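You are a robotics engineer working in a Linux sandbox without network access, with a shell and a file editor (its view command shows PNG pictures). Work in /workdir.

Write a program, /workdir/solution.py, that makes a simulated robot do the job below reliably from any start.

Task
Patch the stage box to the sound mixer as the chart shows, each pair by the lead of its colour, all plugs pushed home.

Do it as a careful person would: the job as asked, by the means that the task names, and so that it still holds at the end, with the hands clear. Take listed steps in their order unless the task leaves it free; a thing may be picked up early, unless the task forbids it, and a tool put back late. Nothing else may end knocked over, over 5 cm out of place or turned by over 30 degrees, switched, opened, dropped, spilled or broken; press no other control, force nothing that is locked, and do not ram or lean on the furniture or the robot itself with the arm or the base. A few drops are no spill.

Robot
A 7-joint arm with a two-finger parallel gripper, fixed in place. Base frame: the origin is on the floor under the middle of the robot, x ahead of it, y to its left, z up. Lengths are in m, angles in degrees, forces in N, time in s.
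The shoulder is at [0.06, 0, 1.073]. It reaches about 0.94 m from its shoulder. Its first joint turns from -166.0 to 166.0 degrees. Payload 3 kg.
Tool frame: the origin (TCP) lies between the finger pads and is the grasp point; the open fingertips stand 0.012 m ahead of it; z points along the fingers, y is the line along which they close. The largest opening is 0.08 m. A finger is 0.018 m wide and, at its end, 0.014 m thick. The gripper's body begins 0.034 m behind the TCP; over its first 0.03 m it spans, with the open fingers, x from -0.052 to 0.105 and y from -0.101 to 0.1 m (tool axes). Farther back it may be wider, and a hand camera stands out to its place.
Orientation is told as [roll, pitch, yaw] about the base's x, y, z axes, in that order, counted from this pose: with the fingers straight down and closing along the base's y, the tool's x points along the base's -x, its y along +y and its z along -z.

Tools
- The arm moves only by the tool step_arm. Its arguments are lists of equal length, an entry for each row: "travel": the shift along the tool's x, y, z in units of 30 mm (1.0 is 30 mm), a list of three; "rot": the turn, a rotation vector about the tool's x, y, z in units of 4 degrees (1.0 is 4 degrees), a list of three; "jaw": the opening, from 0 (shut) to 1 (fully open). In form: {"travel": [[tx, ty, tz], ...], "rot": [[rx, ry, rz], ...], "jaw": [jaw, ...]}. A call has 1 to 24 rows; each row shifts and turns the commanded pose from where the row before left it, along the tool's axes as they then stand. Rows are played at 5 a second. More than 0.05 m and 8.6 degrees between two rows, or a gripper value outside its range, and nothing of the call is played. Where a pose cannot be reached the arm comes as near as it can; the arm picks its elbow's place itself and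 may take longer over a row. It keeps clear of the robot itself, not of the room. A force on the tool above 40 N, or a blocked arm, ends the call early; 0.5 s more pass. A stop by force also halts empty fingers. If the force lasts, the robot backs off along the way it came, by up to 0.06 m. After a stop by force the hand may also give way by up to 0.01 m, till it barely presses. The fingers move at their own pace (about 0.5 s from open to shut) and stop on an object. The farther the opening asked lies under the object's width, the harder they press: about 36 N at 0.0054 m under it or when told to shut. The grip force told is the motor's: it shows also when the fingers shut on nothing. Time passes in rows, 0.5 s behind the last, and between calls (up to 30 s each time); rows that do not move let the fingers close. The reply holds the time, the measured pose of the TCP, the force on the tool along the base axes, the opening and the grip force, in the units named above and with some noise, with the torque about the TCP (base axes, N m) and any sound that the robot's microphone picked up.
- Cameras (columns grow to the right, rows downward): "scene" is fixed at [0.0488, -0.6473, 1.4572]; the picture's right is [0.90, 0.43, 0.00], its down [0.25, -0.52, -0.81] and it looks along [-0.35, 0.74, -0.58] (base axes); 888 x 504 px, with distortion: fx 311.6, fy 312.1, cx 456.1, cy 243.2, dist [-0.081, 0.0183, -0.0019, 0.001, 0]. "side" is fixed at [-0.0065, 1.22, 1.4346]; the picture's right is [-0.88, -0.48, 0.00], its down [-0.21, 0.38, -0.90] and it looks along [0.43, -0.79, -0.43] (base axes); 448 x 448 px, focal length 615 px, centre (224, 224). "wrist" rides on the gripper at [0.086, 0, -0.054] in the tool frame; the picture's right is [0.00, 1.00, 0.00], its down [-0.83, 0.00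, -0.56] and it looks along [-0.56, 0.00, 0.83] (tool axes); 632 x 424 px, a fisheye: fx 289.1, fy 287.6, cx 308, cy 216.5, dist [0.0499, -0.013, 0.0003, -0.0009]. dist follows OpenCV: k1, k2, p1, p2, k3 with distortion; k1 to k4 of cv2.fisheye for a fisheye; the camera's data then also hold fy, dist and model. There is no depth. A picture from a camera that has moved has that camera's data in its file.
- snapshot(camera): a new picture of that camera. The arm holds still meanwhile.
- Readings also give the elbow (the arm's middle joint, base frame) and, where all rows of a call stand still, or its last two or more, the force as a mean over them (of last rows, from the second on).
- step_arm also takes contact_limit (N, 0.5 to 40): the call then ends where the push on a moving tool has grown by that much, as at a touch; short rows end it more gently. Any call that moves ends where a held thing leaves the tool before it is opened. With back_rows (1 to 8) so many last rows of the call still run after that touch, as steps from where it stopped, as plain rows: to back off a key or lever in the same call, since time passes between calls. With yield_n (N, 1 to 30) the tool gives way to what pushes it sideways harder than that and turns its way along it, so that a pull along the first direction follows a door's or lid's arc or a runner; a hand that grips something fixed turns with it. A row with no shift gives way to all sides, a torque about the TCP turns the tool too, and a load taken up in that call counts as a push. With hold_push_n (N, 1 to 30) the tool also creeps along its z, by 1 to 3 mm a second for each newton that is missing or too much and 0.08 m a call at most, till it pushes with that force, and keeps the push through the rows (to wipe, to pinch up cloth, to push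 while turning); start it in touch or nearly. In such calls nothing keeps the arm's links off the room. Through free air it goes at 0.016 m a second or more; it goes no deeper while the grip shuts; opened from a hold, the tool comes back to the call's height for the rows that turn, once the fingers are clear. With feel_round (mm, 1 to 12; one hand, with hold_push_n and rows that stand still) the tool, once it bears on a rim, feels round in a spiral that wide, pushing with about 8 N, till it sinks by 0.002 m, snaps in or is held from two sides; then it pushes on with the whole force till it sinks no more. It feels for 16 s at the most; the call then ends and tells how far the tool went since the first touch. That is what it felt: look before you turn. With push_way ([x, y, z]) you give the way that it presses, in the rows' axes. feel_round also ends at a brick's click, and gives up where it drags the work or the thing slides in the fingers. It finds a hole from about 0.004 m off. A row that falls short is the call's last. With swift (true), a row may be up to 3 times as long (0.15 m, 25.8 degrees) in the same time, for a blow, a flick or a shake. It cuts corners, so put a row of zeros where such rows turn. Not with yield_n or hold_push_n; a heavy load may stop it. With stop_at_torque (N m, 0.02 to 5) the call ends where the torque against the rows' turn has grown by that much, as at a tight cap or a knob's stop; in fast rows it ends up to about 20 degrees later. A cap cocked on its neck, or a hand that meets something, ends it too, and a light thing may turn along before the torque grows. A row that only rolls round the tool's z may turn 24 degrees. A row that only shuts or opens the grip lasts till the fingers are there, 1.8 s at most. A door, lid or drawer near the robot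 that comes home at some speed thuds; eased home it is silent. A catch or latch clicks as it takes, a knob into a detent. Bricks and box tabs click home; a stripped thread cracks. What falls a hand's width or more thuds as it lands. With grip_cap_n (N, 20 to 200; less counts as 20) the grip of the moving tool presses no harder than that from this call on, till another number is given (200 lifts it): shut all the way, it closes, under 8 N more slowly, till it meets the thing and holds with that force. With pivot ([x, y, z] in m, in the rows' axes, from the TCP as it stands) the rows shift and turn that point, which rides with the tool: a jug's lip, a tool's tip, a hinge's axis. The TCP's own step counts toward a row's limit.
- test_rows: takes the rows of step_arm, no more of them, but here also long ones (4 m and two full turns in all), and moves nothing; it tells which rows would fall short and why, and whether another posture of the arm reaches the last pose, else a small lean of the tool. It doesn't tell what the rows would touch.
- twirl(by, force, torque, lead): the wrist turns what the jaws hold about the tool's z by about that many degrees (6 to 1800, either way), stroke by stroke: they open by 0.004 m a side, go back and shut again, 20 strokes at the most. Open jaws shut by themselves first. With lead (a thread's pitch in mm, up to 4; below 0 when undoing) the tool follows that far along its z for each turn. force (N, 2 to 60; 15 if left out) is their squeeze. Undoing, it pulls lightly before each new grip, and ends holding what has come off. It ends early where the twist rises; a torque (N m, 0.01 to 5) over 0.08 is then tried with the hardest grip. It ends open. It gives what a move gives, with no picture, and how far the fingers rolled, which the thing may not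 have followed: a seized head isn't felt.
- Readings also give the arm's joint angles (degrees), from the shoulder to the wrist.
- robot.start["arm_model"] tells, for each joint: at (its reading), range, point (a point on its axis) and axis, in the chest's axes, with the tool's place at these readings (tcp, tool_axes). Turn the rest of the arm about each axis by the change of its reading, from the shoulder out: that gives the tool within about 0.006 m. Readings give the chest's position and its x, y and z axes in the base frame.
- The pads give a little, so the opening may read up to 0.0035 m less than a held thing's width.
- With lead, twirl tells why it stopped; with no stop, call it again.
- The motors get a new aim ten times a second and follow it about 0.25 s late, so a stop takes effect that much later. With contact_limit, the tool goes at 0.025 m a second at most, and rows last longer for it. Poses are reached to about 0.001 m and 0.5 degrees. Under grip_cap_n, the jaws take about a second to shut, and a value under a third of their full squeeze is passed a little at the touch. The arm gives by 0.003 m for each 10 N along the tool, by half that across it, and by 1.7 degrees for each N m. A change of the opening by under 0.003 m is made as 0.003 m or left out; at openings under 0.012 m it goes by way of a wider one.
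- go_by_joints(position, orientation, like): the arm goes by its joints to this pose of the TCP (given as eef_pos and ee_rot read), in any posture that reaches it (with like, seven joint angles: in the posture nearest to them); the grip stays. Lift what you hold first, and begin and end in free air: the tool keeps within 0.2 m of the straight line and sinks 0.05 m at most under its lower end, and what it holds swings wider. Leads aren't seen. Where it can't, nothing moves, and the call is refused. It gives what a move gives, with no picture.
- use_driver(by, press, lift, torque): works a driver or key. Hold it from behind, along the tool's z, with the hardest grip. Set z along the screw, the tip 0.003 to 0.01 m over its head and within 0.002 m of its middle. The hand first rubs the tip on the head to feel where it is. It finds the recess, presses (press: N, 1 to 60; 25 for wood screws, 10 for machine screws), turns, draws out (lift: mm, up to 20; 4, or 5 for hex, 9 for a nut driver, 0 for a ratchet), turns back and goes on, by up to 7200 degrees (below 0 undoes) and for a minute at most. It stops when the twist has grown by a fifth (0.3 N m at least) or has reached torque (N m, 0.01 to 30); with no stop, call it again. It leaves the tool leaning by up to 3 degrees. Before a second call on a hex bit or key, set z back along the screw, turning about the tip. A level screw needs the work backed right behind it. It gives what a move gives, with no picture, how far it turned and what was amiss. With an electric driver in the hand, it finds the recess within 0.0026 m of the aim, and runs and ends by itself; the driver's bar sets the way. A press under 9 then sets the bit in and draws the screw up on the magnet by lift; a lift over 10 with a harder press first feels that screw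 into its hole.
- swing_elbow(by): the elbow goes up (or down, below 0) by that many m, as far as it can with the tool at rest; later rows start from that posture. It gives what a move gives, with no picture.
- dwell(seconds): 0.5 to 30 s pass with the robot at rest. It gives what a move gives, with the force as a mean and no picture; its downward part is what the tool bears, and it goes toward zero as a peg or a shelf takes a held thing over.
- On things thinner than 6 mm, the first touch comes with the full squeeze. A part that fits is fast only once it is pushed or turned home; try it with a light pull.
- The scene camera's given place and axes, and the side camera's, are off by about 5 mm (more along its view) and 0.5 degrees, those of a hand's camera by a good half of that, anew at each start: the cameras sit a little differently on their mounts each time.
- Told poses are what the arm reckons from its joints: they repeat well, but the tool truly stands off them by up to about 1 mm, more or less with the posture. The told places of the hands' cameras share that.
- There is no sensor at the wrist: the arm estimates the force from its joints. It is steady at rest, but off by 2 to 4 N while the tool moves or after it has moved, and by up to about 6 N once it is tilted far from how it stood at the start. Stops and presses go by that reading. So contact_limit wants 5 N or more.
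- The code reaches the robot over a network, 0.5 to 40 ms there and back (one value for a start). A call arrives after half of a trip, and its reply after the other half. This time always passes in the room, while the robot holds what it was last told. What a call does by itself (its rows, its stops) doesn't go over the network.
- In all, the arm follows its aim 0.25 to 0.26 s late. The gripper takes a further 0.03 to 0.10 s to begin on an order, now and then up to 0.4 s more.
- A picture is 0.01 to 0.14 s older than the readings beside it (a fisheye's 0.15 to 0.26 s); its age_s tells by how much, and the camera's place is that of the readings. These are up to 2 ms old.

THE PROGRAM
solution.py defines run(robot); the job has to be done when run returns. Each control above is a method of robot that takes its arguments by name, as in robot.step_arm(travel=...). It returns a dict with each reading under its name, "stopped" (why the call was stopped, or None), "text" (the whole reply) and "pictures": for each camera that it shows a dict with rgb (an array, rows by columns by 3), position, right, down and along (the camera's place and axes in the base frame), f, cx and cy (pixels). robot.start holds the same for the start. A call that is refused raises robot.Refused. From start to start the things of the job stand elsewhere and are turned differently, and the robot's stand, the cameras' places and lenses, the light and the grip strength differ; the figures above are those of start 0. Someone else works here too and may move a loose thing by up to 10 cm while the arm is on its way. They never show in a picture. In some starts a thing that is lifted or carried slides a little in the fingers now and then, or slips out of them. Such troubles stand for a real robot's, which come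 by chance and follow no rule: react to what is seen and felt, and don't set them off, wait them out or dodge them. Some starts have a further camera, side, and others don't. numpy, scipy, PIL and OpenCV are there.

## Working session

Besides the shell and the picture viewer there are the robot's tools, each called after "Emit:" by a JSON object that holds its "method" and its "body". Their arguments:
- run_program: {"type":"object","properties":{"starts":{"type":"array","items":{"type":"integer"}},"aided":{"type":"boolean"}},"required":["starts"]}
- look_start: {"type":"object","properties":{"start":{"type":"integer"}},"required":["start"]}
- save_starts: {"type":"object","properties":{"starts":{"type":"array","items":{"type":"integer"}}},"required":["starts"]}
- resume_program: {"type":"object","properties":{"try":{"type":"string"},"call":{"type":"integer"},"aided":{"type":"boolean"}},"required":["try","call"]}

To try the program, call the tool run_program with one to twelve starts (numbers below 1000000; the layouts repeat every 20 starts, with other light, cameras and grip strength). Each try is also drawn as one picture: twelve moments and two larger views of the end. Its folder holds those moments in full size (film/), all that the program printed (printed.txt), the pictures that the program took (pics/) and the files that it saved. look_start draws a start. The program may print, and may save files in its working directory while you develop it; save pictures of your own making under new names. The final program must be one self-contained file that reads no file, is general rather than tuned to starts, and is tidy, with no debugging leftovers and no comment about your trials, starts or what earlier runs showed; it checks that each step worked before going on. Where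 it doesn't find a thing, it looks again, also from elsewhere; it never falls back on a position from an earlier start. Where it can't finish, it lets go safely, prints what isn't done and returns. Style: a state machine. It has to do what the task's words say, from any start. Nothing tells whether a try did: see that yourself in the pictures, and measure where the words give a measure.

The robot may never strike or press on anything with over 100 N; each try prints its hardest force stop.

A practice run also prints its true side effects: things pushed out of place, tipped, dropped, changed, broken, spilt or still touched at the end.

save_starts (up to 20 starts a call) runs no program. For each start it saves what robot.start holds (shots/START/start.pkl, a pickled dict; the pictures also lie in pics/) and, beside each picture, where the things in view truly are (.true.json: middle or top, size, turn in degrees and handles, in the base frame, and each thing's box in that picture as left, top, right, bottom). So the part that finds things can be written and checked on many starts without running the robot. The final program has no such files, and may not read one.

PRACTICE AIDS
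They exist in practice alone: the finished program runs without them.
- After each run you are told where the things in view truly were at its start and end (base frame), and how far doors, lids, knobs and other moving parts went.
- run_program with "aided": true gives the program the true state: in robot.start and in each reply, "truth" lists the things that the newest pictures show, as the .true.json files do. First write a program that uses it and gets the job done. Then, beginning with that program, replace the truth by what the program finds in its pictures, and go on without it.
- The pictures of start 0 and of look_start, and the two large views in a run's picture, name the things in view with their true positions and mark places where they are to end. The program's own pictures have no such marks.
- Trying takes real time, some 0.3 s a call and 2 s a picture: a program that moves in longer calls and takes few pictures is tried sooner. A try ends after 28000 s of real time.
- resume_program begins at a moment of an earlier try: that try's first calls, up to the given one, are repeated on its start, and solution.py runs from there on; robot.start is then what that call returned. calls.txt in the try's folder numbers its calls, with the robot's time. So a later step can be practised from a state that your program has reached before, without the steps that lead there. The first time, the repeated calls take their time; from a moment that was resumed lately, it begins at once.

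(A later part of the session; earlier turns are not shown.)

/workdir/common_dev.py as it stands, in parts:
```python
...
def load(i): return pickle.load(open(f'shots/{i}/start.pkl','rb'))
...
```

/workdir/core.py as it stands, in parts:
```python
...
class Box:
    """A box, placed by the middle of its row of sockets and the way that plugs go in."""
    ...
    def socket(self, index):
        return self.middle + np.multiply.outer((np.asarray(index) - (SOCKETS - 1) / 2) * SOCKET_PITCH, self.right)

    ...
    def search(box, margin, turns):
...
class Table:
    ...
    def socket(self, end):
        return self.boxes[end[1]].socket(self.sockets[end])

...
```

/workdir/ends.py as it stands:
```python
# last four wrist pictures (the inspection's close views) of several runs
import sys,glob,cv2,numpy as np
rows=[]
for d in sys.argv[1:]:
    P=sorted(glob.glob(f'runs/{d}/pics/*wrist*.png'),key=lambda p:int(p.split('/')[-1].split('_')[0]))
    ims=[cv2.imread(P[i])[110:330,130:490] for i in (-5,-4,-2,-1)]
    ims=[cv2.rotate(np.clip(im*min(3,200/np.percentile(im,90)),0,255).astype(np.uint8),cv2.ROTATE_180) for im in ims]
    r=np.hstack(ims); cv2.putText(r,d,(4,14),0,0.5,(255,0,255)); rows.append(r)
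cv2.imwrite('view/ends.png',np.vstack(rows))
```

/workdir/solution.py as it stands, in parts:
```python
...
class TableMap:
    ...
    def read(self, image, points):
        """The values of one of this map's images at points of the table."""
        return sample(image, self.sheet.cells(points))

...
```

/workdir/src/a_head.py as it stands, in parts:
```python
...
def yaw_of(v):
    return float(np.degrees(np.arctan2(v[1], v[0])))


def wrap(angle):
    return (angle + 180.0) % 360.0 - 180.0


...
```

Emit:
{"method": "run_program", "body": {"starts": [1131,1132,1133,1134,1135,1136,1137,1138,1139,1140,1141,1142]}}

```text
start 1131: the program ran to its end; ended at 1201 s after 850 calls; force stops 0; side effects: none; picture: runs/057_start1131/film.png
truly, at the start (base frame, m): red lead middle [0.296, 0.441, 0.743]; red plug middle [0.09, 0.644, 0.747], turned 44.0 degrees; red plug middle [0.485, 0.222, 0.747], turned -146.0 degrees; yellow lead middle [0.328, 0.283, 0.743]; yellow plug middle [0.126, 0.491, 0.747], turned -137.0 degrees; yellow plug middle [0.531, 0.076, 0.747], turned 47.0 degrees; green lead middle [0.343, 0.497, 0.744]; green plug middle [0.154, 0.717, 0.747], turned -140.0 degrees; green plug middle [0.53, 0.275, 0.747], turned 35.0 degrees; blue lead middle [0.357, 0.357, 0.743]; blue plug middle [0.148, 0.558, 0.747], turned 74.0 degrees; blue plug middle [0.568, 0.159, 0.747], turned -147.0 degrees; white lead middle [0.471, 0.348, 0.743]; white plug middle [0.242, 0.525, 0.747], turned 64.0 degrees; white plug middle [0.701, 0.17, 0.747], turned 109.0 degrees; orange lead middle [0.271, 0.367, 0.743]
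truly, at the end (base frame, m): red lead middle [0.285, 0.446, 0.758]; red plug middle [0.275, 0.649, 0.78], turned -47.0 degrees; red plug middle [0.504, 0.396, 0.78], turned -55.0 degrees; yellow lead middle [0.284, 0.429, 0.758]; yellow plug middle [0.303, 0.621, 0.78], turned -38.0 degrees; yellow plug middle [0.48, 0.428, 0.78], turned 129.0 degrees; green lead middle [0.344, 0.385, 0.758]; green plug middle [0.33, 0.592, 0.78], turned -45.0 degrees; green plug middle [0.551, 0.331, 0.78], turned 127.0 degrees; blue lead middle [0.366, 0.347, 0.76]; blue plug middle [0.358, 0.563, 0.78], turned -33.0 degrees; blue plug middle [0.575, 0.299, 0.78], turned -54.0 degrees; white lead middle [0.39, 0.333, 0.758]; white plug middle [0.385, 0.533, 0.78], turned -43.0 degrees; white plug middle [0.528, 0.363, 0.78], turned -54.0 degrees; orange lead middle [0.397, 0.296, 0.759]
All leads are plugged in as the chart shows.

start 1132: the program ran to its end; ended at 904 s after 658 calls; force stops 0; side effects: none; picture: runs/057_start1132/film.png
truly, at the start (base frame, m): red lead middle [0.506, 0.218, 0.743]; red plug middle [0.501, 0.508, 0.747], turned -179.0 degrees; red plug middle [0.513, -0.071, 0.747], turned 2.0 degrees; yellow lead middle [0.428, 0.119, 0.743]; yellow plug middle [0.436, 0.409, 0.747], turned 177.0 degrees; yellow plug middle [0.421, -0.17, 0.747], turned 1.0 degrees; green lead middle [0.6, 0.259, 0.743]; green plug middle [0.623, 0.548, 0.747], turned 175.0 degrees; green plug middle [0.579, -0.031, 0.747], turned -4.0 degrees; blue lead middle [0.489, 0.13, 0.743]; blue plug middle [0.489, 0.42, 0.747], turned 10.0 degrees; blue plug middle [0.489, -0.16, 0.747], turned 178.0 degrees; white lead middle [0.565, 0.058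, 0.743]; white plug middle [0.557, 0.348, 0.747], turned 10.0 degrees; white plug middle [0.572, -0.232, 0.747], turned 14.0 degrees; orange lead middle [0.457, 0.229, 0.743]
truly, at the end (base frame, m): red lead middle [0.505, 0.264, 0.759]; red plug middle [0.623, 0.42, 0.78], turned -90.0 degrees; red plug middle [0.646, 0.08, 0.78], turned 135.0 degrees; yellow lead middle [0.494, 0.256, 0.76]; yellow plug middle [0.623, 0.38, 0.78], turned 86.0 degrees; yellow plug middle [0.654, 0.119, 0.78], turned 80.0 degrees; green lead middle [0.509, 0.196, 0.755]; green plug middle [0.624, 0.34, 0.78], turned -89.0 degrees; green plug middle [0.63, 0.001, 0.78], turned -103.0 degrees; blue lead middle [0.489, 0.138, 0.759]; blue plug middle [0.624, 0.3, 0.78], turned -85.0 degrees; blue plug middle [0.621, -0.038, 0.78], turned -104.0 degrees; white lead middle [0.496, 0.121, 0.754]; white plug middle [0.625, 0.26, 0.78], turned -87.0 degrees; white plug middle [0.638, 0.04, 0.78], turned -102.0 degrees; orange lead middle [0.478, 0.083, 0.757]
All leads are plugged in as the chart shows.

start 1133: the program ran to its end; ended at 956 s after 690 calls; force stops 0; side effects: none; picture: runs/057_start1133/film.png
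truly, at the start (base frame, m): red lead middle [0.287, 0.576, 0.743]; red plug middle [0.074, 0.773, 0.747], turned -133.0 degrees; red plug middle [0.502, 0.381, 0.747], turned 49.0 degrees; yellow lead middle [0.438, 0.378, 0.745]; yellow plug middle [0.203, 0.54, 0.747], turned 46.0 degrees; yellow plug middle [0.661, 0.2, 0.747], turned -139.0 degrees; green lead middle [0.338, 0.591, 0.745]; green plug middle [0.146, 0.805, 0.747], turned -132.0 degrees; green plug middle [0.481, 0.342, 0.747], turned 18.0 degrees; blue lead middle [0.392, 0.417, 0.743]; blue plug middle [0.2, 0.634, 0.747], turned 47.0 degrees; blue plug middle [0.585, 0.201, 0.747], turned -140.0 degrees; white lead middle [0.483, 0.469, 0.743]; white plug middle [0.263, 0.658, 0.747], turned 50.0 degrees; white plug middle [0.704, 0.281, 0.747], turned 123.0 degrees; orange lead middle [0.296, 0.471, 0.743]
truly, at the end (base frame, m): red lead middle [0.275, 0.581, 0.757]; red plug middle [0.258, 0.777, 0.78], turned -38.0 degrees; red plug middle [0.499, 0.553, 0.78], turned -58.0 degrees; yellow lead middle [0.274, 0.569, 0.759]; yellow plug middle [0.289, 0.751, 0.78], turned 140.0 degrees; yellow plug middle [0.476, 0.585, 0.78], turned 126.0 degrees; green lead middle [0.335, 0.552, 0.764]; green plug middle [0.32, 0.726, 0.78], turned 140.0 degrees; green plug middle [0.545, 0.487, 0.78], turned 126.0 degrees; blue lead middle [0.366, 0.48, 0.759]; blue plug middle [0.351, 0.701, 0.78], turned -26.0 degrees; blue plug middle [0.568, 0.455, 0.78], turned -56.0 degrees; white lead middle [0.383, 0.475, 0.757]; white plug middle [0.382, 0.676, 0.78], turned -37.0 degrees; white plug middle [0.522, 0.52, 0.78], turned -55.0 degrees; orange lead middle [0.397, 0.439, 0.758]
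All leads are plugged in as the chart shows.

start 1134: the program ran to its end; ended at 961 s after 675 calls; force stops 0; side effects: none; picture: runs/057_start1134/film.png
truly, at the start (base frame, m): red lead middle [0.321, 0.435, 0.744]; red plug middle [0.112, 0.63, 0.747], turned -140.0 degrees; red plug middle [0.573, 0.303, 0.747], turned -11.0 degrees; yellow lead middle [0.265, 0.326, 0.743]; yellow plug middle [0.062, 0.533, 0.747], turned -137.0 degrees; yellow plug middle [0.47, 0.121, 0.747], turned 47.0 degrees; green lead middle [0.376, 0.466, 0.743]; green plug middle [0.169, 0.668, 0.747], turned -134.0 degrees; green plug middle [0.586, 0.266, 0.747], turned 48.0 degrees; blue lead middle [0.401, 0.315, 0.743]; blue plug middle [0.197, 0.52, 0.747], turned 49.0 degrees; blue plug middle [0.615, 0.118, 0.747], turned -136.0 degrees; white lead middle [0.423, 0.356, 0.743]; white plug middle [0.207, 0.549, 0.747], turned 52.0 degrees; white plug middle [0.638, 0.161, 0.747], turned -139.0 degrees; orange lead middle [0.311, 0.356, 0.743]
truly, at the end (base frame, m): red lead middle [0.275, 0.436, 0.757]; red plug middle [0.247, 0.644, 0.78], turned -39.0 degrees; red plug middle [0.487, 0.415, 0.78], turned -48.0 degrees; yellow lead middle [0.268, 0.425, 0.758]; yellow plug middle [0.277, 0.618, 0.78], turned -37.0 degrees; yellow plug middle [0.459, 0.444, 0.78], turned 161.0 degrees; green lead middle [0.336, 0.394, 0.756]; green plug middle [0.307, 0.591, 0.78], turned -40.0 degrees; green plug middle [0.543, 0.358, 0.78], turned 136.0 degrees; blue lead middle [0.365, 0.349, 0.758]; blue plug middle [0.337, 0.565, 0.78], turned 76.0 degrees; blue plug middle [0.571, 0.33, 0.78], turned -47.0 degrees; white lead middle [0.404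, 0.365, 0.755]; white plug middle [0.367, 0.538, 0.78], turned -38.0 degrees; white plug middle [0.515, 0.387, 0.78], turned -45.0 degrees; orange lead middle [0.397, 0.307, 0.758]
All leads are plugged in as the chart shows.

start 1135: the program ran to its end; ended at 1114 s after 754 calls; force stops 0; side effects: none; picture: runs/057_start1135/film.png
truly, at the start (base frame, m): red lead middle [0.383, 0.578, 0.744]; red plug middle [0.211, 0.811, 0.747], turned -144.0 degrees; red plug middle [0.589, 0.376, 0.747], turned 52.0 degrees; yellow lead middle [0.415, 0.315, 0.743]; yellow plug middle [0.215, 0.526, 0.747], turned -138.0 degrees; yellow plug middle [0.615, 0.105, 0.747], turned 46.0 degrees; green lead middle [0.381, 0.586, 0.743]; green plug middle [0.166, 0.78, 0.747], turned -133.0 degrees; green plug middle [0.61, 0.411, 0.747], turned 58.0 degrees; blue lead middle [0.411, 0.428, 0.743]; blue plug middle [0.198, 0.625, 0.747], turned 78.0 degrees; blue plug middle [0.594, 0.205, 0.747], turned -154.0 degrees; white lead middle [0.506, 0.387, 0.743]; white plug middle [0.321, 0.61, 0.747], turned -140.0 degrees; white plug middle [0.693, 0.167, 0.747], turned 37.0 degrees; orange lead middle [0.333, 0.435, 0.743]
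truly, at the end (base frame, m): red lead middle [0.343, 0.513, 0.758]; red plug middle [0.294, 0.718, 0.78], turned 137.0 degrees; red plug middle [0.563, 0.49, 0.78], turned 127.0 degrees; yellow lead middle [0.33, 0.506, 0.759]; yellow plug middle [0.323, 0.691, 0.78], turned -34.0 degrees; yellow plug middle [0.539, 0.522, 0.78], turned 138.0 degrees; green lead middle [0.388, 0.465, 0.758]; green plug middle [0.353, 0.663, 0.78], turned -41.0 degrees; green plug middle [0.611, 0.426, 0.78], turned -56.0 degrees; blue lead middle [0.414, 0.426, 0.756]; blue plug middle [0.382, 0.636, 0.78], turned 120.0 degrees; blue plug middle [0.635, 0.394, 0.78], turned -56.0 degrees; white lead middle [0.417, 0.416, 0.757]; white plug middle [0.411, 0.609, 0.78], turned 106.0 degrees; white plug middle [0.587, 0.458, 0.78], turned -55.0 degrees; orange lead middle [0.446, 0.379, 0.757]
All leads are plugged in as the chart shows.

start 1136: the program ran to its end; ended at 889 s after 644 calls; force stops 0; side effects: none; picture: runs/057_start1136/film.png
truly, at the start (base frame, m): red lead middle [0.279, 0.461, 0.743]; red plug middle [0.078, 0.67, 0.747], turned -136.0 degrees; red plug middle [0.481, 0.254, 0.747], turned 45.0 degrees; yellow lead middle [0.285, 0.312, 0.743]; yellow plug middle [0.074, 0.51, 0.747], turned -135.0 degrees; yellow plug middle [0.497, 0.115, 0.747], turned 49.0 degrees; green lead middle [0.319, 0.508, 0.743]; green plug middle [0.114, 0.713, 0.747], turned -135.0 degrees; green plug middle [0.526, 0.304, 0.747], turned 46.0 degrees; blue lead middle [0.334, 0.378, 0.743]; blue plug middle [0.126, 0.581, 0.747], turned 54.0 degrees; blue plug middle [0.541, 0.176, 0.747], turned -136.0 degrees; white lead middle [0.428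, 0.349, 0.743]; white plug middle [0.227, 0.559, 0.747], turned 52.0 degrees; white plug middle [0.628, 0.14, 0.747], turned 56.0 degrees; orange lead middle [0.248, 0.408, 0.743]
truly, at the end (base frame, m): red lead middle [0.265, 0.45, 0.758]; red plug middle [0.221, 0.647, 0.78], turned -37.0 degrees; red plug middle [0.487, 0.426, 0.78], turned 141.0 degrees; yellow lead middle [0.261, 0.429, 0.758]; yellow plug middle [0.252, 0.621, 0.78], turned -37.0 degrees; yellow plug middle [0.457, 0.453, 0.78], turned 161.0 degrees; green lead middle [0.332, 0.396, 0.757]; green plug middle [0.282, 0.595, 0.78], turned -39.0 degrees; green plug middle [0.547, 0.373, 0.78], turned 140.0 degrees; blue lead middle [0.359, 0.361, 0.758]; blue plug middle [0.312, 0.569, 0.78], turned 26.0 degrees; blue plug middle [0.576, 0.346, 0.78], turned -45.0 degrees; white lead middle [0.369, 0.401, 0.756]; white plug middle [0.342, 0.542, 0.78], turned -38.0 degrees; white plug middle [0.517, 0.399, 0.78], turned -42.0 degrees; orange lead middle [0.398, 0.314, 0.757]
All leads are plugged in as the chart shows.

start 1137: the program ran to its end; ended at 991 s after 697 calls; force stops 0; side effects: none; picture: runs/057_start1137/film.png
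truly, at the start (base frame, m): red lead middle [0.404, 0.531, 0.743]; red plug middle [0.198, 0.735, 0.747], turned -135.0 degrees; red plug middle [0.612, 0.329, 0.747], turned 46.0 degrees; yellow lead middle [0.4, 0.413, 0.743]; yellow plug middle [0.196, 0.62, 0.747], turned -138.0 degrees; yellow plug middle [0.604, 0.208, 0.747], turned 56.0 degrees; green lead middle [0.464, 0.61, 0.744]; green plug middle [0.274, 0.829, 0.747], turned -139.0 degrees; green plug middle [0.616, 0.368, 0.747], turned 8.0 degrees; blue lead middle [0.481, 0.402, 0.743]; blue plug middle [0.278, 0.61, 0.747], turned 54.0 degrees; blue plug middle [0.681, 0.192, 0.747], turned -139.0 degrees; white lead middle [0.553, 0.485, 0.743]; white plug middle [0.328, 0.668, 0.747], turned -137.0 degrees; white plug middle [0.778, 0.302, 0.747], turned 52.0 degrees; orange lead middle [0.328, 0.511, 0.744]
truly, at the end (base frame, m): red lead middle [0.388, 0.558, 0.758]; red plug middle [0.362, 0.761, 0.78], turned -53.0 degrees; red plug middle [0.609, 0.514, 0.78], turned 145.0 degrees; yellow lead middle [0.377, 0.546, 0.758]; yellow plug middle [0.386, 0.729, 0.78], turned -42.0 degrees; yellow plug middle [0.584, 0.545, 0.78], turned 137.0 degrees; green lead middle [0.441, 0.503, 0.756]; green plug middle [0.41, 0.697, 0.78], turned -50.0 degrees; green plug middle [0.661, 0.453, 0.78], turned 131.0 degrees; blue lead middle [0.466, 0.459, 0.757]; blue plug middle [0.435, 0.666, 0.78], turned 122.0 degrees; blue plug middle [0.686, 0.422, 0.78], turned -53.0 degrees; white lead middle [0.487, 0.491, 0.756]; white plug middle [0.459, 0.634, 0.78], turned -50.0 degrees; white plug middle [0.635, 0.483, 0.78], turned -50.0 degrees; orange lead middle [0.494, 0.407, 0.758]
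All leads are plugged in as the chart shows.

start 1138: the program ran to its end; ended at 954 s after 668 calls; force stops 0; side effects: none; picture: runs/057_start1138/film.png
truly, at the start (base frame, m): red lead middle [0.405, 0.518, 0.745]; red plug middle [0.232, 0.75, 0.747], turned 32.0 degrees; red plug middle [0.552, 0.273, 0.747], turned -141.0 degrees; yellow lead middle [0.421, 0.381, 0.743]; yellow plug middle [0.215, 0.585, 0.747], turned -139.0 degrees; yellow plug middle [0.628, 0.178, 0.747], turned 54.0 degrees; green lead middle [0.504, 0.536, 0.743]; green plug middle [0.3, 0.741, 0.747], turned -135.0 degrees; green plug middle [0.71, 0.332, 0.747], turned 46.0 degrees; blue lead middle [0.552, 0.386, 0.743]; blue plug middle [0.332, 0.575, 0.747], turned 63.0 degrees; blue plug middle [0.772, 0.198, 0.747], turned -134.0 degrees; white lead middle [0.487, 0.481, 0.743]; white plug middle [0.294, 0.698, 0.747], turned 40.0 degrees; white plug middle [0.658, 0.249, 0.747], turned -145.0 degrees; orange lead middle [0.376, 0.507, 0.743]
truly, at the end (base frame, m): red lead middle [0.386, 0.525, 0.756]; red plug middle [0.342, 0.74, 0.78], turned 140.0 degrees; red plug middle [0.594, 0.497, 0.78], turned 139.0 degrees; yellow lead middle [0.373, 0.514, 0.757]; yellow plug middle [0.372, 0.714, 0.78], turned -26.0 degrees; yellow plug middle [0.564, 0.524, 0.78], turned 155.0 degrees; green lead middle [0.452, 0.477, 0.756]; green plug middle [0.403, 0.689, 0.78], turned -38.0 degrees; green plug middle [0.654, 0.444, 0.78], turned 168.0 degrees; blue lead middle [0.476, 0.443, 0.757]; blue plug middle [0.433, 0.663, 0.78], turned -29.0 degrees; blue plug middle [0.684, 0.418, 0.78], turned -43.0 degrees; white lead middle [0.468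, 0.498, 0.761]; white plug middle [0.464, 0.637, 0.78], turned -39.0 degrees; white plug middle [0.624, 0.471, 0.78], turned -41.0 degrees; orange lead middle [0.511, 0.401, 0.757]
All leads are plugged in as the chart shows.

start 1139: the program ran to its end; ended at 952 s after 693 calls; force stops 0; side effects: none; picture: runs/057_start1139/film.png
truly, at the start (base frame, m): red lead middle [0.357, 0.532, 0.743]; red plug middle [0.159, 0.744, 0.747], turned -137.0 degrees; red plug middle [0.557, 0.322, 0.747], turned 44.0 degrees; yellow lead middle [0.326, 0.409, 0.743]; yellow plug middle [0.122, 0.615, 0.747], turned -137.0 degrees; yellow plug middle [0.53, 0.203, 0.747], turned 47.0 degrees; green lead middle [0.39, 0.577, 0.743]; green plug middle [0.196, 0.793, 0.747], turned -138.0 degrees; green plug middle [0.585, 0.362, 0.747], turned 43.0 degrees; blue lead middle [0.405, 0.419, 0.743]; blue plug middle [0.198, 0.623, 0.747], turned -137.0 degrees; blue plug middle [0.611, 0.215, 0.747], turned -139.0 degrees; white lead middle [0.492, 0.499, 0.743]; white plug middle [0.286, 0.703, 0.747], turned 54.0 degrees; white plug middle [0.698, 0.295, 0.747], turned 57.0 degrees; orange lead middle [0.309, 0.494, 0.743]
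truly, at the end (base frame, m): red lead middle [0.318, 0.533, 0.758]; red plug middle [0.29, 0.733, 0.78], turned -36.0 degrees; red plug middle [0.535, 0.498, 0.78], turned -57.0 degrees; yellow lead middle [0.315, 0.514, 0.759]; yellow plug middle [0.322, 0.709, 0.78], turned 130.0 degrees; yellow plug middle [0.509, 0.528, 0.78], turned 132.0 degrees; green lead middle [0.381, 0.473, 0.755]; green plug middle [0.354, 0.685, 0.78], turned -35.0 degrees; green plug middle [0.587, 0.437, 0.78], turned 143.0 degrees; blue lead middle [0.407, 0.438, 0.758]; blue plug middle [0.385, 0.66, 0.78], turned 138.0 degrees; blue plug middle [0.613, 0.406, 0.78], turned -52.0 degrees; white lead middle [0.416, 0.428, 0.757]; white plug middle [0.417, 0.636, 0.78], turned -35.0 degrees; white plug middle [0.561, 0.467, 0.78], turned -50.0 degrees; orange lead middle [0.44, 0.398, 0.76]
All leads are plugged in as the chart shows.

start 1140: the program ran to its end; ended at 979 s after 676 calls; force stops 0; side effects: none; picture: runs/057_start1140/film.png
truly, at the start (base frame, m): red lead middle [0.538, 0.246, 0.743]; red plug middle [0.546, 0.536, 0.747], turned 178.0 degrees; red plug middle [0.531, -0.044, 0.747], turned -2.0 degrees; yellow lead middle [0.42, 0.11, 0.743]; yellow plug middle [0.43, 0.4, 0.747], turned 176.0 degrees; yellow plug middle [0.412, -0.18, 0.747], turned 2.0 degrees; green lead middle [0.611, 0.271, 0.743]; green plug middle [0.619, 0.561, 0.747], turned 177.0 degrees; green plug middle [0.617, -0.018, 0.747], turned 5.0 degrees; blue lead middle [0.468, 0.087, 0.744]; blue plug middle [0.481, 0.376, 0.747], turned 0.0 degrees; blue plug middle [0.459, -0.202, 0.747], turned -177.0 degrees; white lead middle [0.582, 0.093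, 0.743]; white plug middle [0.604, 0.382, 0.747], turned -3.0 degrees; white plug middle [0.558, -0.196, 0.747], turned 175.0 degrees; orange lead middle [0.461, 0.205, 0.744]
truly, at the end (base frame, m): red lead middle [0.511, 0.249, 0.755]; red plug middle [0.631, 0.433, 0.78], turned -81.0 degrees; red plug middle [0.634, 0.081, 0.78], turned 95.0 degrees; yellow lead middle [0.492, 0.251, 0.757]; yellow plug middle [0.635, 0.393, 0.78], turned 78.0 degrees; yellow plug middle [0.633, 0.121, 0.78], turned 93.0 degrees; green lead middle [0.522, 0.179, 0.757]; green plug middle [0.638, 0.353, 0.78], turned -83.0 degrees; green plug middle [0.635, 0.001, 0.78], turned 93.0 degrees; blue lead middle [0.511, 0.128, 0.757]; blue plug middle [0.642, 0.313, 0.78], turned -84.0 degrees; blue plug middle [0.636, -0.039, 0.78], turned -89.0 degrees; white lead middle [0.564, 0.132, 0.759]; white plug middle [0.646, 0.273, 0.78], turned -35.0 degrees; white plug middle [0.634, 0.041, 0.78], turned -87.0 degrees; orange lead middle [0.508, 0.07, 0.757]
All leads are plugged in as the chart shows.

start 1141: the program ran to its end; ended at 979 s after 712 calls; force stops 0; side effects: none; picture: runs/057_start1141/film.png
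truly, at the start (base frame, m): red lead middle [0.278, 0.461, 0.743]; red plug middle [0.08, 0.673, 0.747], turned -137.0 degrees; red plug middle [0.477, 0.251, 0.747], turned 44.0 degrees; yellow lead middle [0.361, 0.267, 0.745]; yellow plug middle [0.139, 0.45, 0.747], turned -135.0 degrees; yellow plug middle [0.596, 0.098, 0.747], turned 53.0 degrees; green lead middle [0.325, 0.512, 0.743]; green plug middle [0.125, 0.723, 0.747], turned -136.0 degrees; green plug middle [0.522, 0.3, 0.747], turned 44.0 degrees; blue lead middle [0.331, 0.372, 0.743]; blue plug middle [0.125, 0.576, 0.747], turned 60.0 degrees; blue plug middle [0.537, 0.168, 0.747], turned -137.0 degrees; white lead middle [0.448, 0.406, 0.743]; white plug middle [0.248, 0.617, 0.747], turned -138.0 degrees; white plug middle [0.648, 0.197, 0.747], turned 43.0 degrees; orange lead middle [0.243, 0.401, 0.743]
truly, at the end (base frame, m): red lead middle [0.257, 0.467, 0.759]; red plug middle [0.225, 0.663, 0.78], turned -43.0 degrees; red plug middle [0.485, 0.433, 0.78], turned 130.0 degrees; yellow lead middle [0.253, 0.451, 0.759]; yellow plug middle [0.253, 0.635, 0.78], turned 126.0 degrees; yellow plug middle [0.46, 0.464, 0.78], turned 130.0 degrees; green lead middle [0.315, 0.406, 0.755]; green plug middle [0.282, 0.607, 0.78], turned -45.0 degrees; green plug middle [0.534, 0.369, 0.78], turned -54.0 degrees; blue lead middle [0.346, 0.365, 0.758]; blue plug middle [0.31, 0.578, 0.78], turned 133.0 degrees; blue plug middle [0.559, 0.338, 0.78], turned -55.0 degrees; white lead middle [0.345, 0.358, 0.757]; white plug middle [0.338, 0.55, 0.78], turned 133.0 degrees; white plug middle [0.51, 0.401, 0.78], turned -54.0 degrees; orange lead middle [0.371, 0.321, 0.757]
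All leads are plugged in as the chart shows.

start 1142: the program ran to its end; ended at 1026 s after 727 calls; force stops 0; side effects: none; picture: runs/057_start1142/film.png
truly, at the start (base frame, m): red lead middle [0.372, 0.528, 0.743]; red plug middle [0.174, 0.74, 0.747], turned -137.0 degrees; red plug middle [0.571, 0.318, 0.747], turned 44.0 degrees; yellow lead middle [0.401, 0.326, 0.744]; yellow plug middle [0.211, 0.542, 0.747], turned -125.0 degrees; yellow plug middle [0.607, 0.13, 0.747], turned 58.0 degrees; green lead middle [0.485, 0.492, 0.743]; green plug middle [0.28, 0.697, 0.747], turned -135.0 degrees; green plug middle [0.692, 0.289, 0.747], turned 46.0 degrees; blue lead middle [0.468, 0.336, 0.743]; blue plug middle [0.271, 0.549, 0.747], turned 51.0 degrees; blue plug middle [0.666, 0.124, 0.747], turned -139.0 degrees; white lead middle [0.549, 0.391, 0.743]; white plug middle [0.335, 0.587, 0.747], turned 56.0 degrees; white plug middle [0.763, 0.195, 0.747], turned 60.0 degrees; orange lead middle [0.331, 0.419, 0.743]
truly, at the end (base frame, m): red lead middle [0.354, 0.494, 0.758]; red plug middle [0.32, 0.685, 0.78], turned -58.0 degrees; red plug middle [0.584, 0.472, 0.78], turned 132.0 degrees; yellow lead middle [0.351, 0.479, 0.759]; yellow plug middle [0.349, 0.658, 0.78], turned -42.0 degrees; yellow plug middle [0.558, 0.502, 0.78], turned -51.0 degrees; green lead middle [0.423, 0.43, 0.755]; green plug middle [0.378, 0.63, 0.78], turned 135.0 degrees; green plug middle [0.636, 0.411, 0.78], turned -51.0 degrees; blue lead middle [0.444, 0.393, 0.762]; blue plug middle [0.407, 0.602, 0.78], turned -21.0 degrees; blue plug middle [0.662, 0.381, 0.78], turned -51.0 degrees; white lead middle [0.452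, 0.384, 0.757]; white plug middle [0.436, 0.575, 0.78], turned -42.0 degrees; white plug middle [0.61, 0.441, 0.78], turned -50.0 degrees; orange lead middle [0.48, 0.346, 0.759]
All leads are plugged in as the chart shows.
```

```bash
cd /workdir; python ends.py 057_start113{1,2,3,4,5,6}; cp view/ends.png view/ends1.png; python ends.py 057_start11{37,38,39,40,41,42}; ls runs/057_start1132/film runs/057_start1132/pics | head -30
```

```text
runs/057_start1132/film:
00_0s.png
01_35s.png
02_72s.png
03_109s.png
04_157s.png
05_226s.png
06_312s.png
07_430s.png
08_591s.png
09_692s.png
10_809s.png
11_904s.png

runs/057_start1132/pics:
000_scene.json
000_scene.png
000_side.json
000_side.png
000_wrist.json
000_wrist.png
002_wrist.json
002_wrist.png
004_wrist.json
004_wrist.png
008_wrist.json
008_wrist.png
011_wrist.json
011_wrist.png
020_wrist.json
```

View /workdir/view/ends1.png

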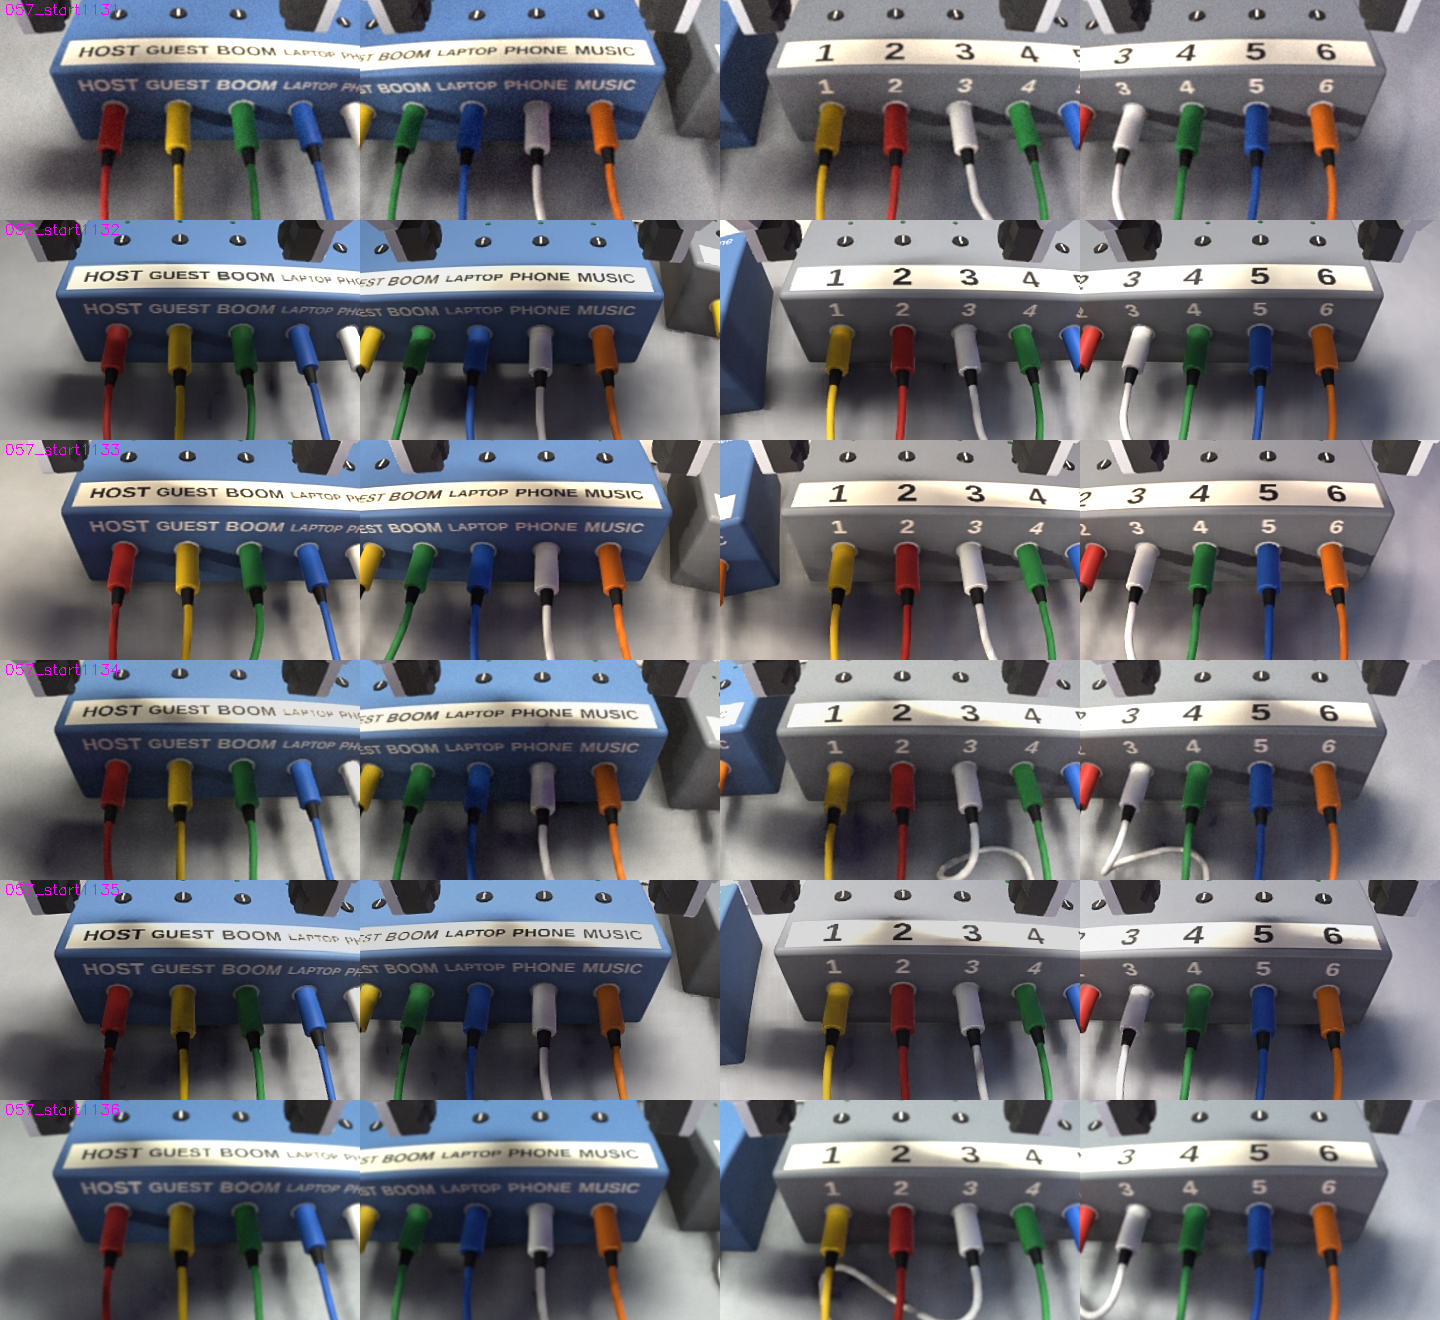

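View /workdir/view/ends.png

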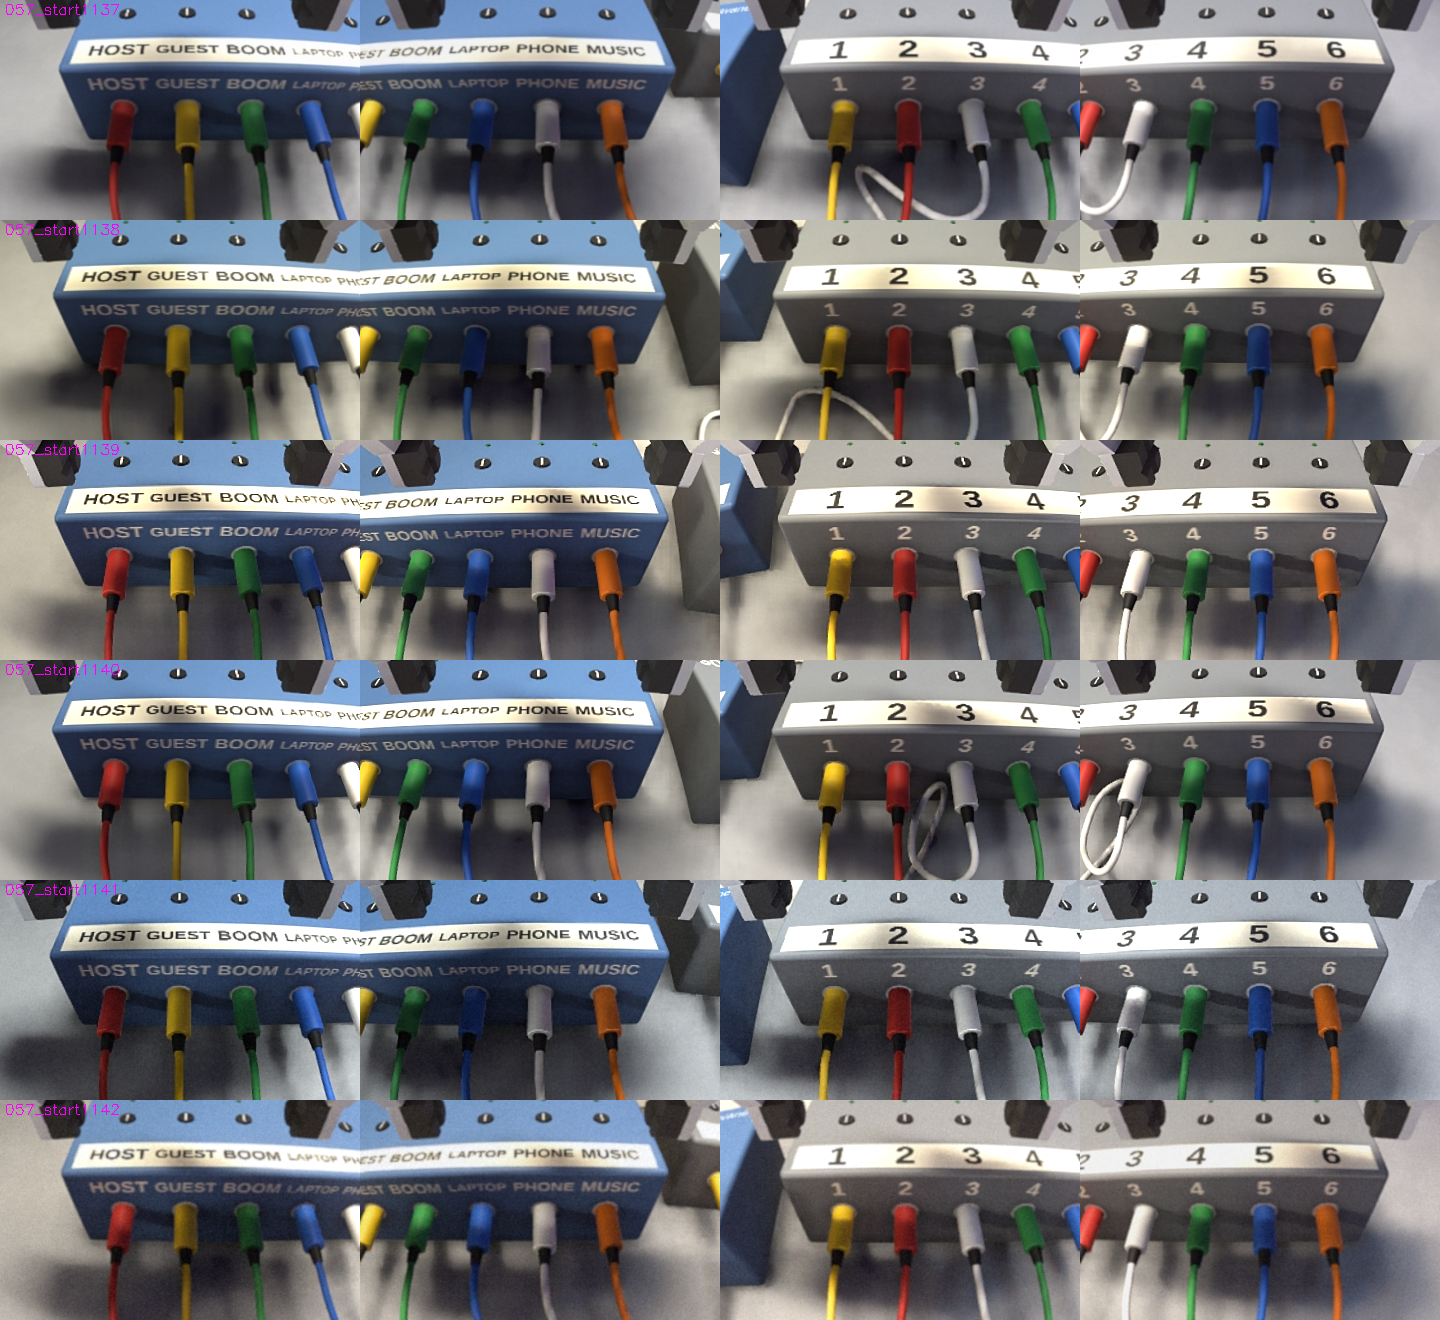

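```bash
cd /workdir && cat > t48.py <<'EOF'
import sys,glob,pickle,re,numpy as np,core
END={1131:[(.275,.649),(.385,.533),(.48,.428),(.575,.299)],
1132:[(.623,.42),(.625,.26),(.654,.119),(.621,-.038)],
1133:[(.258,.777),(.382,.676),(.476,.585),(.568,.455)],
1134:[(.247,.644),(.367,.538),(.459,.444),(.571,.33)],
1135:[(.294,.718),(.411,.609),(.539,.522),(.635,.394)],
1136:[(.221,.647),(.342,.542),(.457,.453),(.576,.346)],
1137:[(.362,.761),(.459,.634),(.584,.545),(.686,.422)],
1138:[(.342,.74),(.464,.637),(.564,.524),(.684,.418)],
1139:[(.29,.733),(.417,.636),(.509,.528),(.613,.406)],
1140:[(.631,.433),(.646,.273),(.633,.121),(.636,-.039)],
1141:[(.225,.663),(.338,.55),(.46,.464),(.559,.338)],
1142:[(.32,.685),(.436,.575),(.558,.502),(.662,.381)]}
if len(sys.argv)>1: END=eval(sys.argv[1])
ends=[('red',0),('white',0),('yellow',1),('blue',1)]
for s,E in END.items():
    ds=[d for d in sorted(glob.glob('runs/0[345]*_start*/log.pkl')) if int(re.search(r'start(\d+)',d)[1])%20==s%20 and d[5:8] in('036','042','050','051','033','035')]
    L=pickle.load(open(ds[-1],'rb')); T=[l['table'] for l in L if 'table' in l]; t0=T[0]; so=T[-1]['sockets']
    B=[core.Box(*b) for b in t0['boxes']]
    P=np.array([B[e[1]].socket(so[e])+(core.HOME_DEPTH-core.PIN_END+0.0105)*B[e[1]].inward for e in ends])[:,:2]; E=np.array(E)
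    turn=[core.wrap(core.yaw_of(E[k+1]-E[k])-core.yaw_of(P[k+1]-P[k])) for k in (0,2)]
    print(s,ds[-1][5:18],'shift mm',np.round(np.linalg.norm(E-P,axis=1)*1000).astype(int),'turn',np.round(turn,1))
EOF
python t48.py
```

```text
1131 050_start1111 shift mm [31 11  1  1] turn [-8.3 -0.1]
1132 050_start1112 shift mm [1 1 2 1] turn [0.1 0.5]
1133 050_start1113 shift mm [2 2 1 0] turn [-0.7 -0.1]
1134 050_start1114 shift mm [1 1 0 0] turn [-0.2  0. ]
1135 050_start1115 shift mm [0 1 1 0] turn [-0.3  0.2]
1136 050_start1116 shift mm [1 1 1 1] turn [-0.  -0.1]
1137 050_start1117 shift mm [1 2 2 1] turn [-0.2  0.2]
1138 050_start1118 shift mm [1 1 1 1] turn [-0.   0.2]
1139 051_start1119 shift mm [2 1 2 2] turn [0.2 1. ]
1140 051_start1120 shift mm [1 1 2 2] turn [-0.   0.1]
1141 051_start1121 shift mm [1 1 1 1] turn [0.2 0.3]
1142 051_start1122 shift mm [ 2  2 18  6] turn [-0.  -4.3]
```

```bash
cd /workdir; cmp solution.py cand_057.py && python - <<'EOF'
import ast,re,collections
s=open('/workdir/solution.py').read(); t=ast.parse(s)
words=collections.Counter(re.findall(r'[A-Za-z_]\w*',s))
for n in ast.walk(t):
    if isinstance(n,(ast.FunctionDef,ast.ClassDef)) and words[n.name]<2 and not n.name.startswith('__'): print('unused',n.name)
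    if isinstance(n,ast.Name) and isinstance(n.ctx,ast.Store) and words[n.id]<2: print('unused var',n.id)
    if isinstance(n,ast.alias) and words[(n.asname or n.name).split('.')[0]]<2: print('unused import',n.name)
print(len(s.splitlines()), [l for l in s.splitlines() if re.search(r'open\(|pickle|truth|debug|trial|TODO',l)], len(re.findall(r'print\(',s)))
EOF
```

```text
1973 [] 4
```

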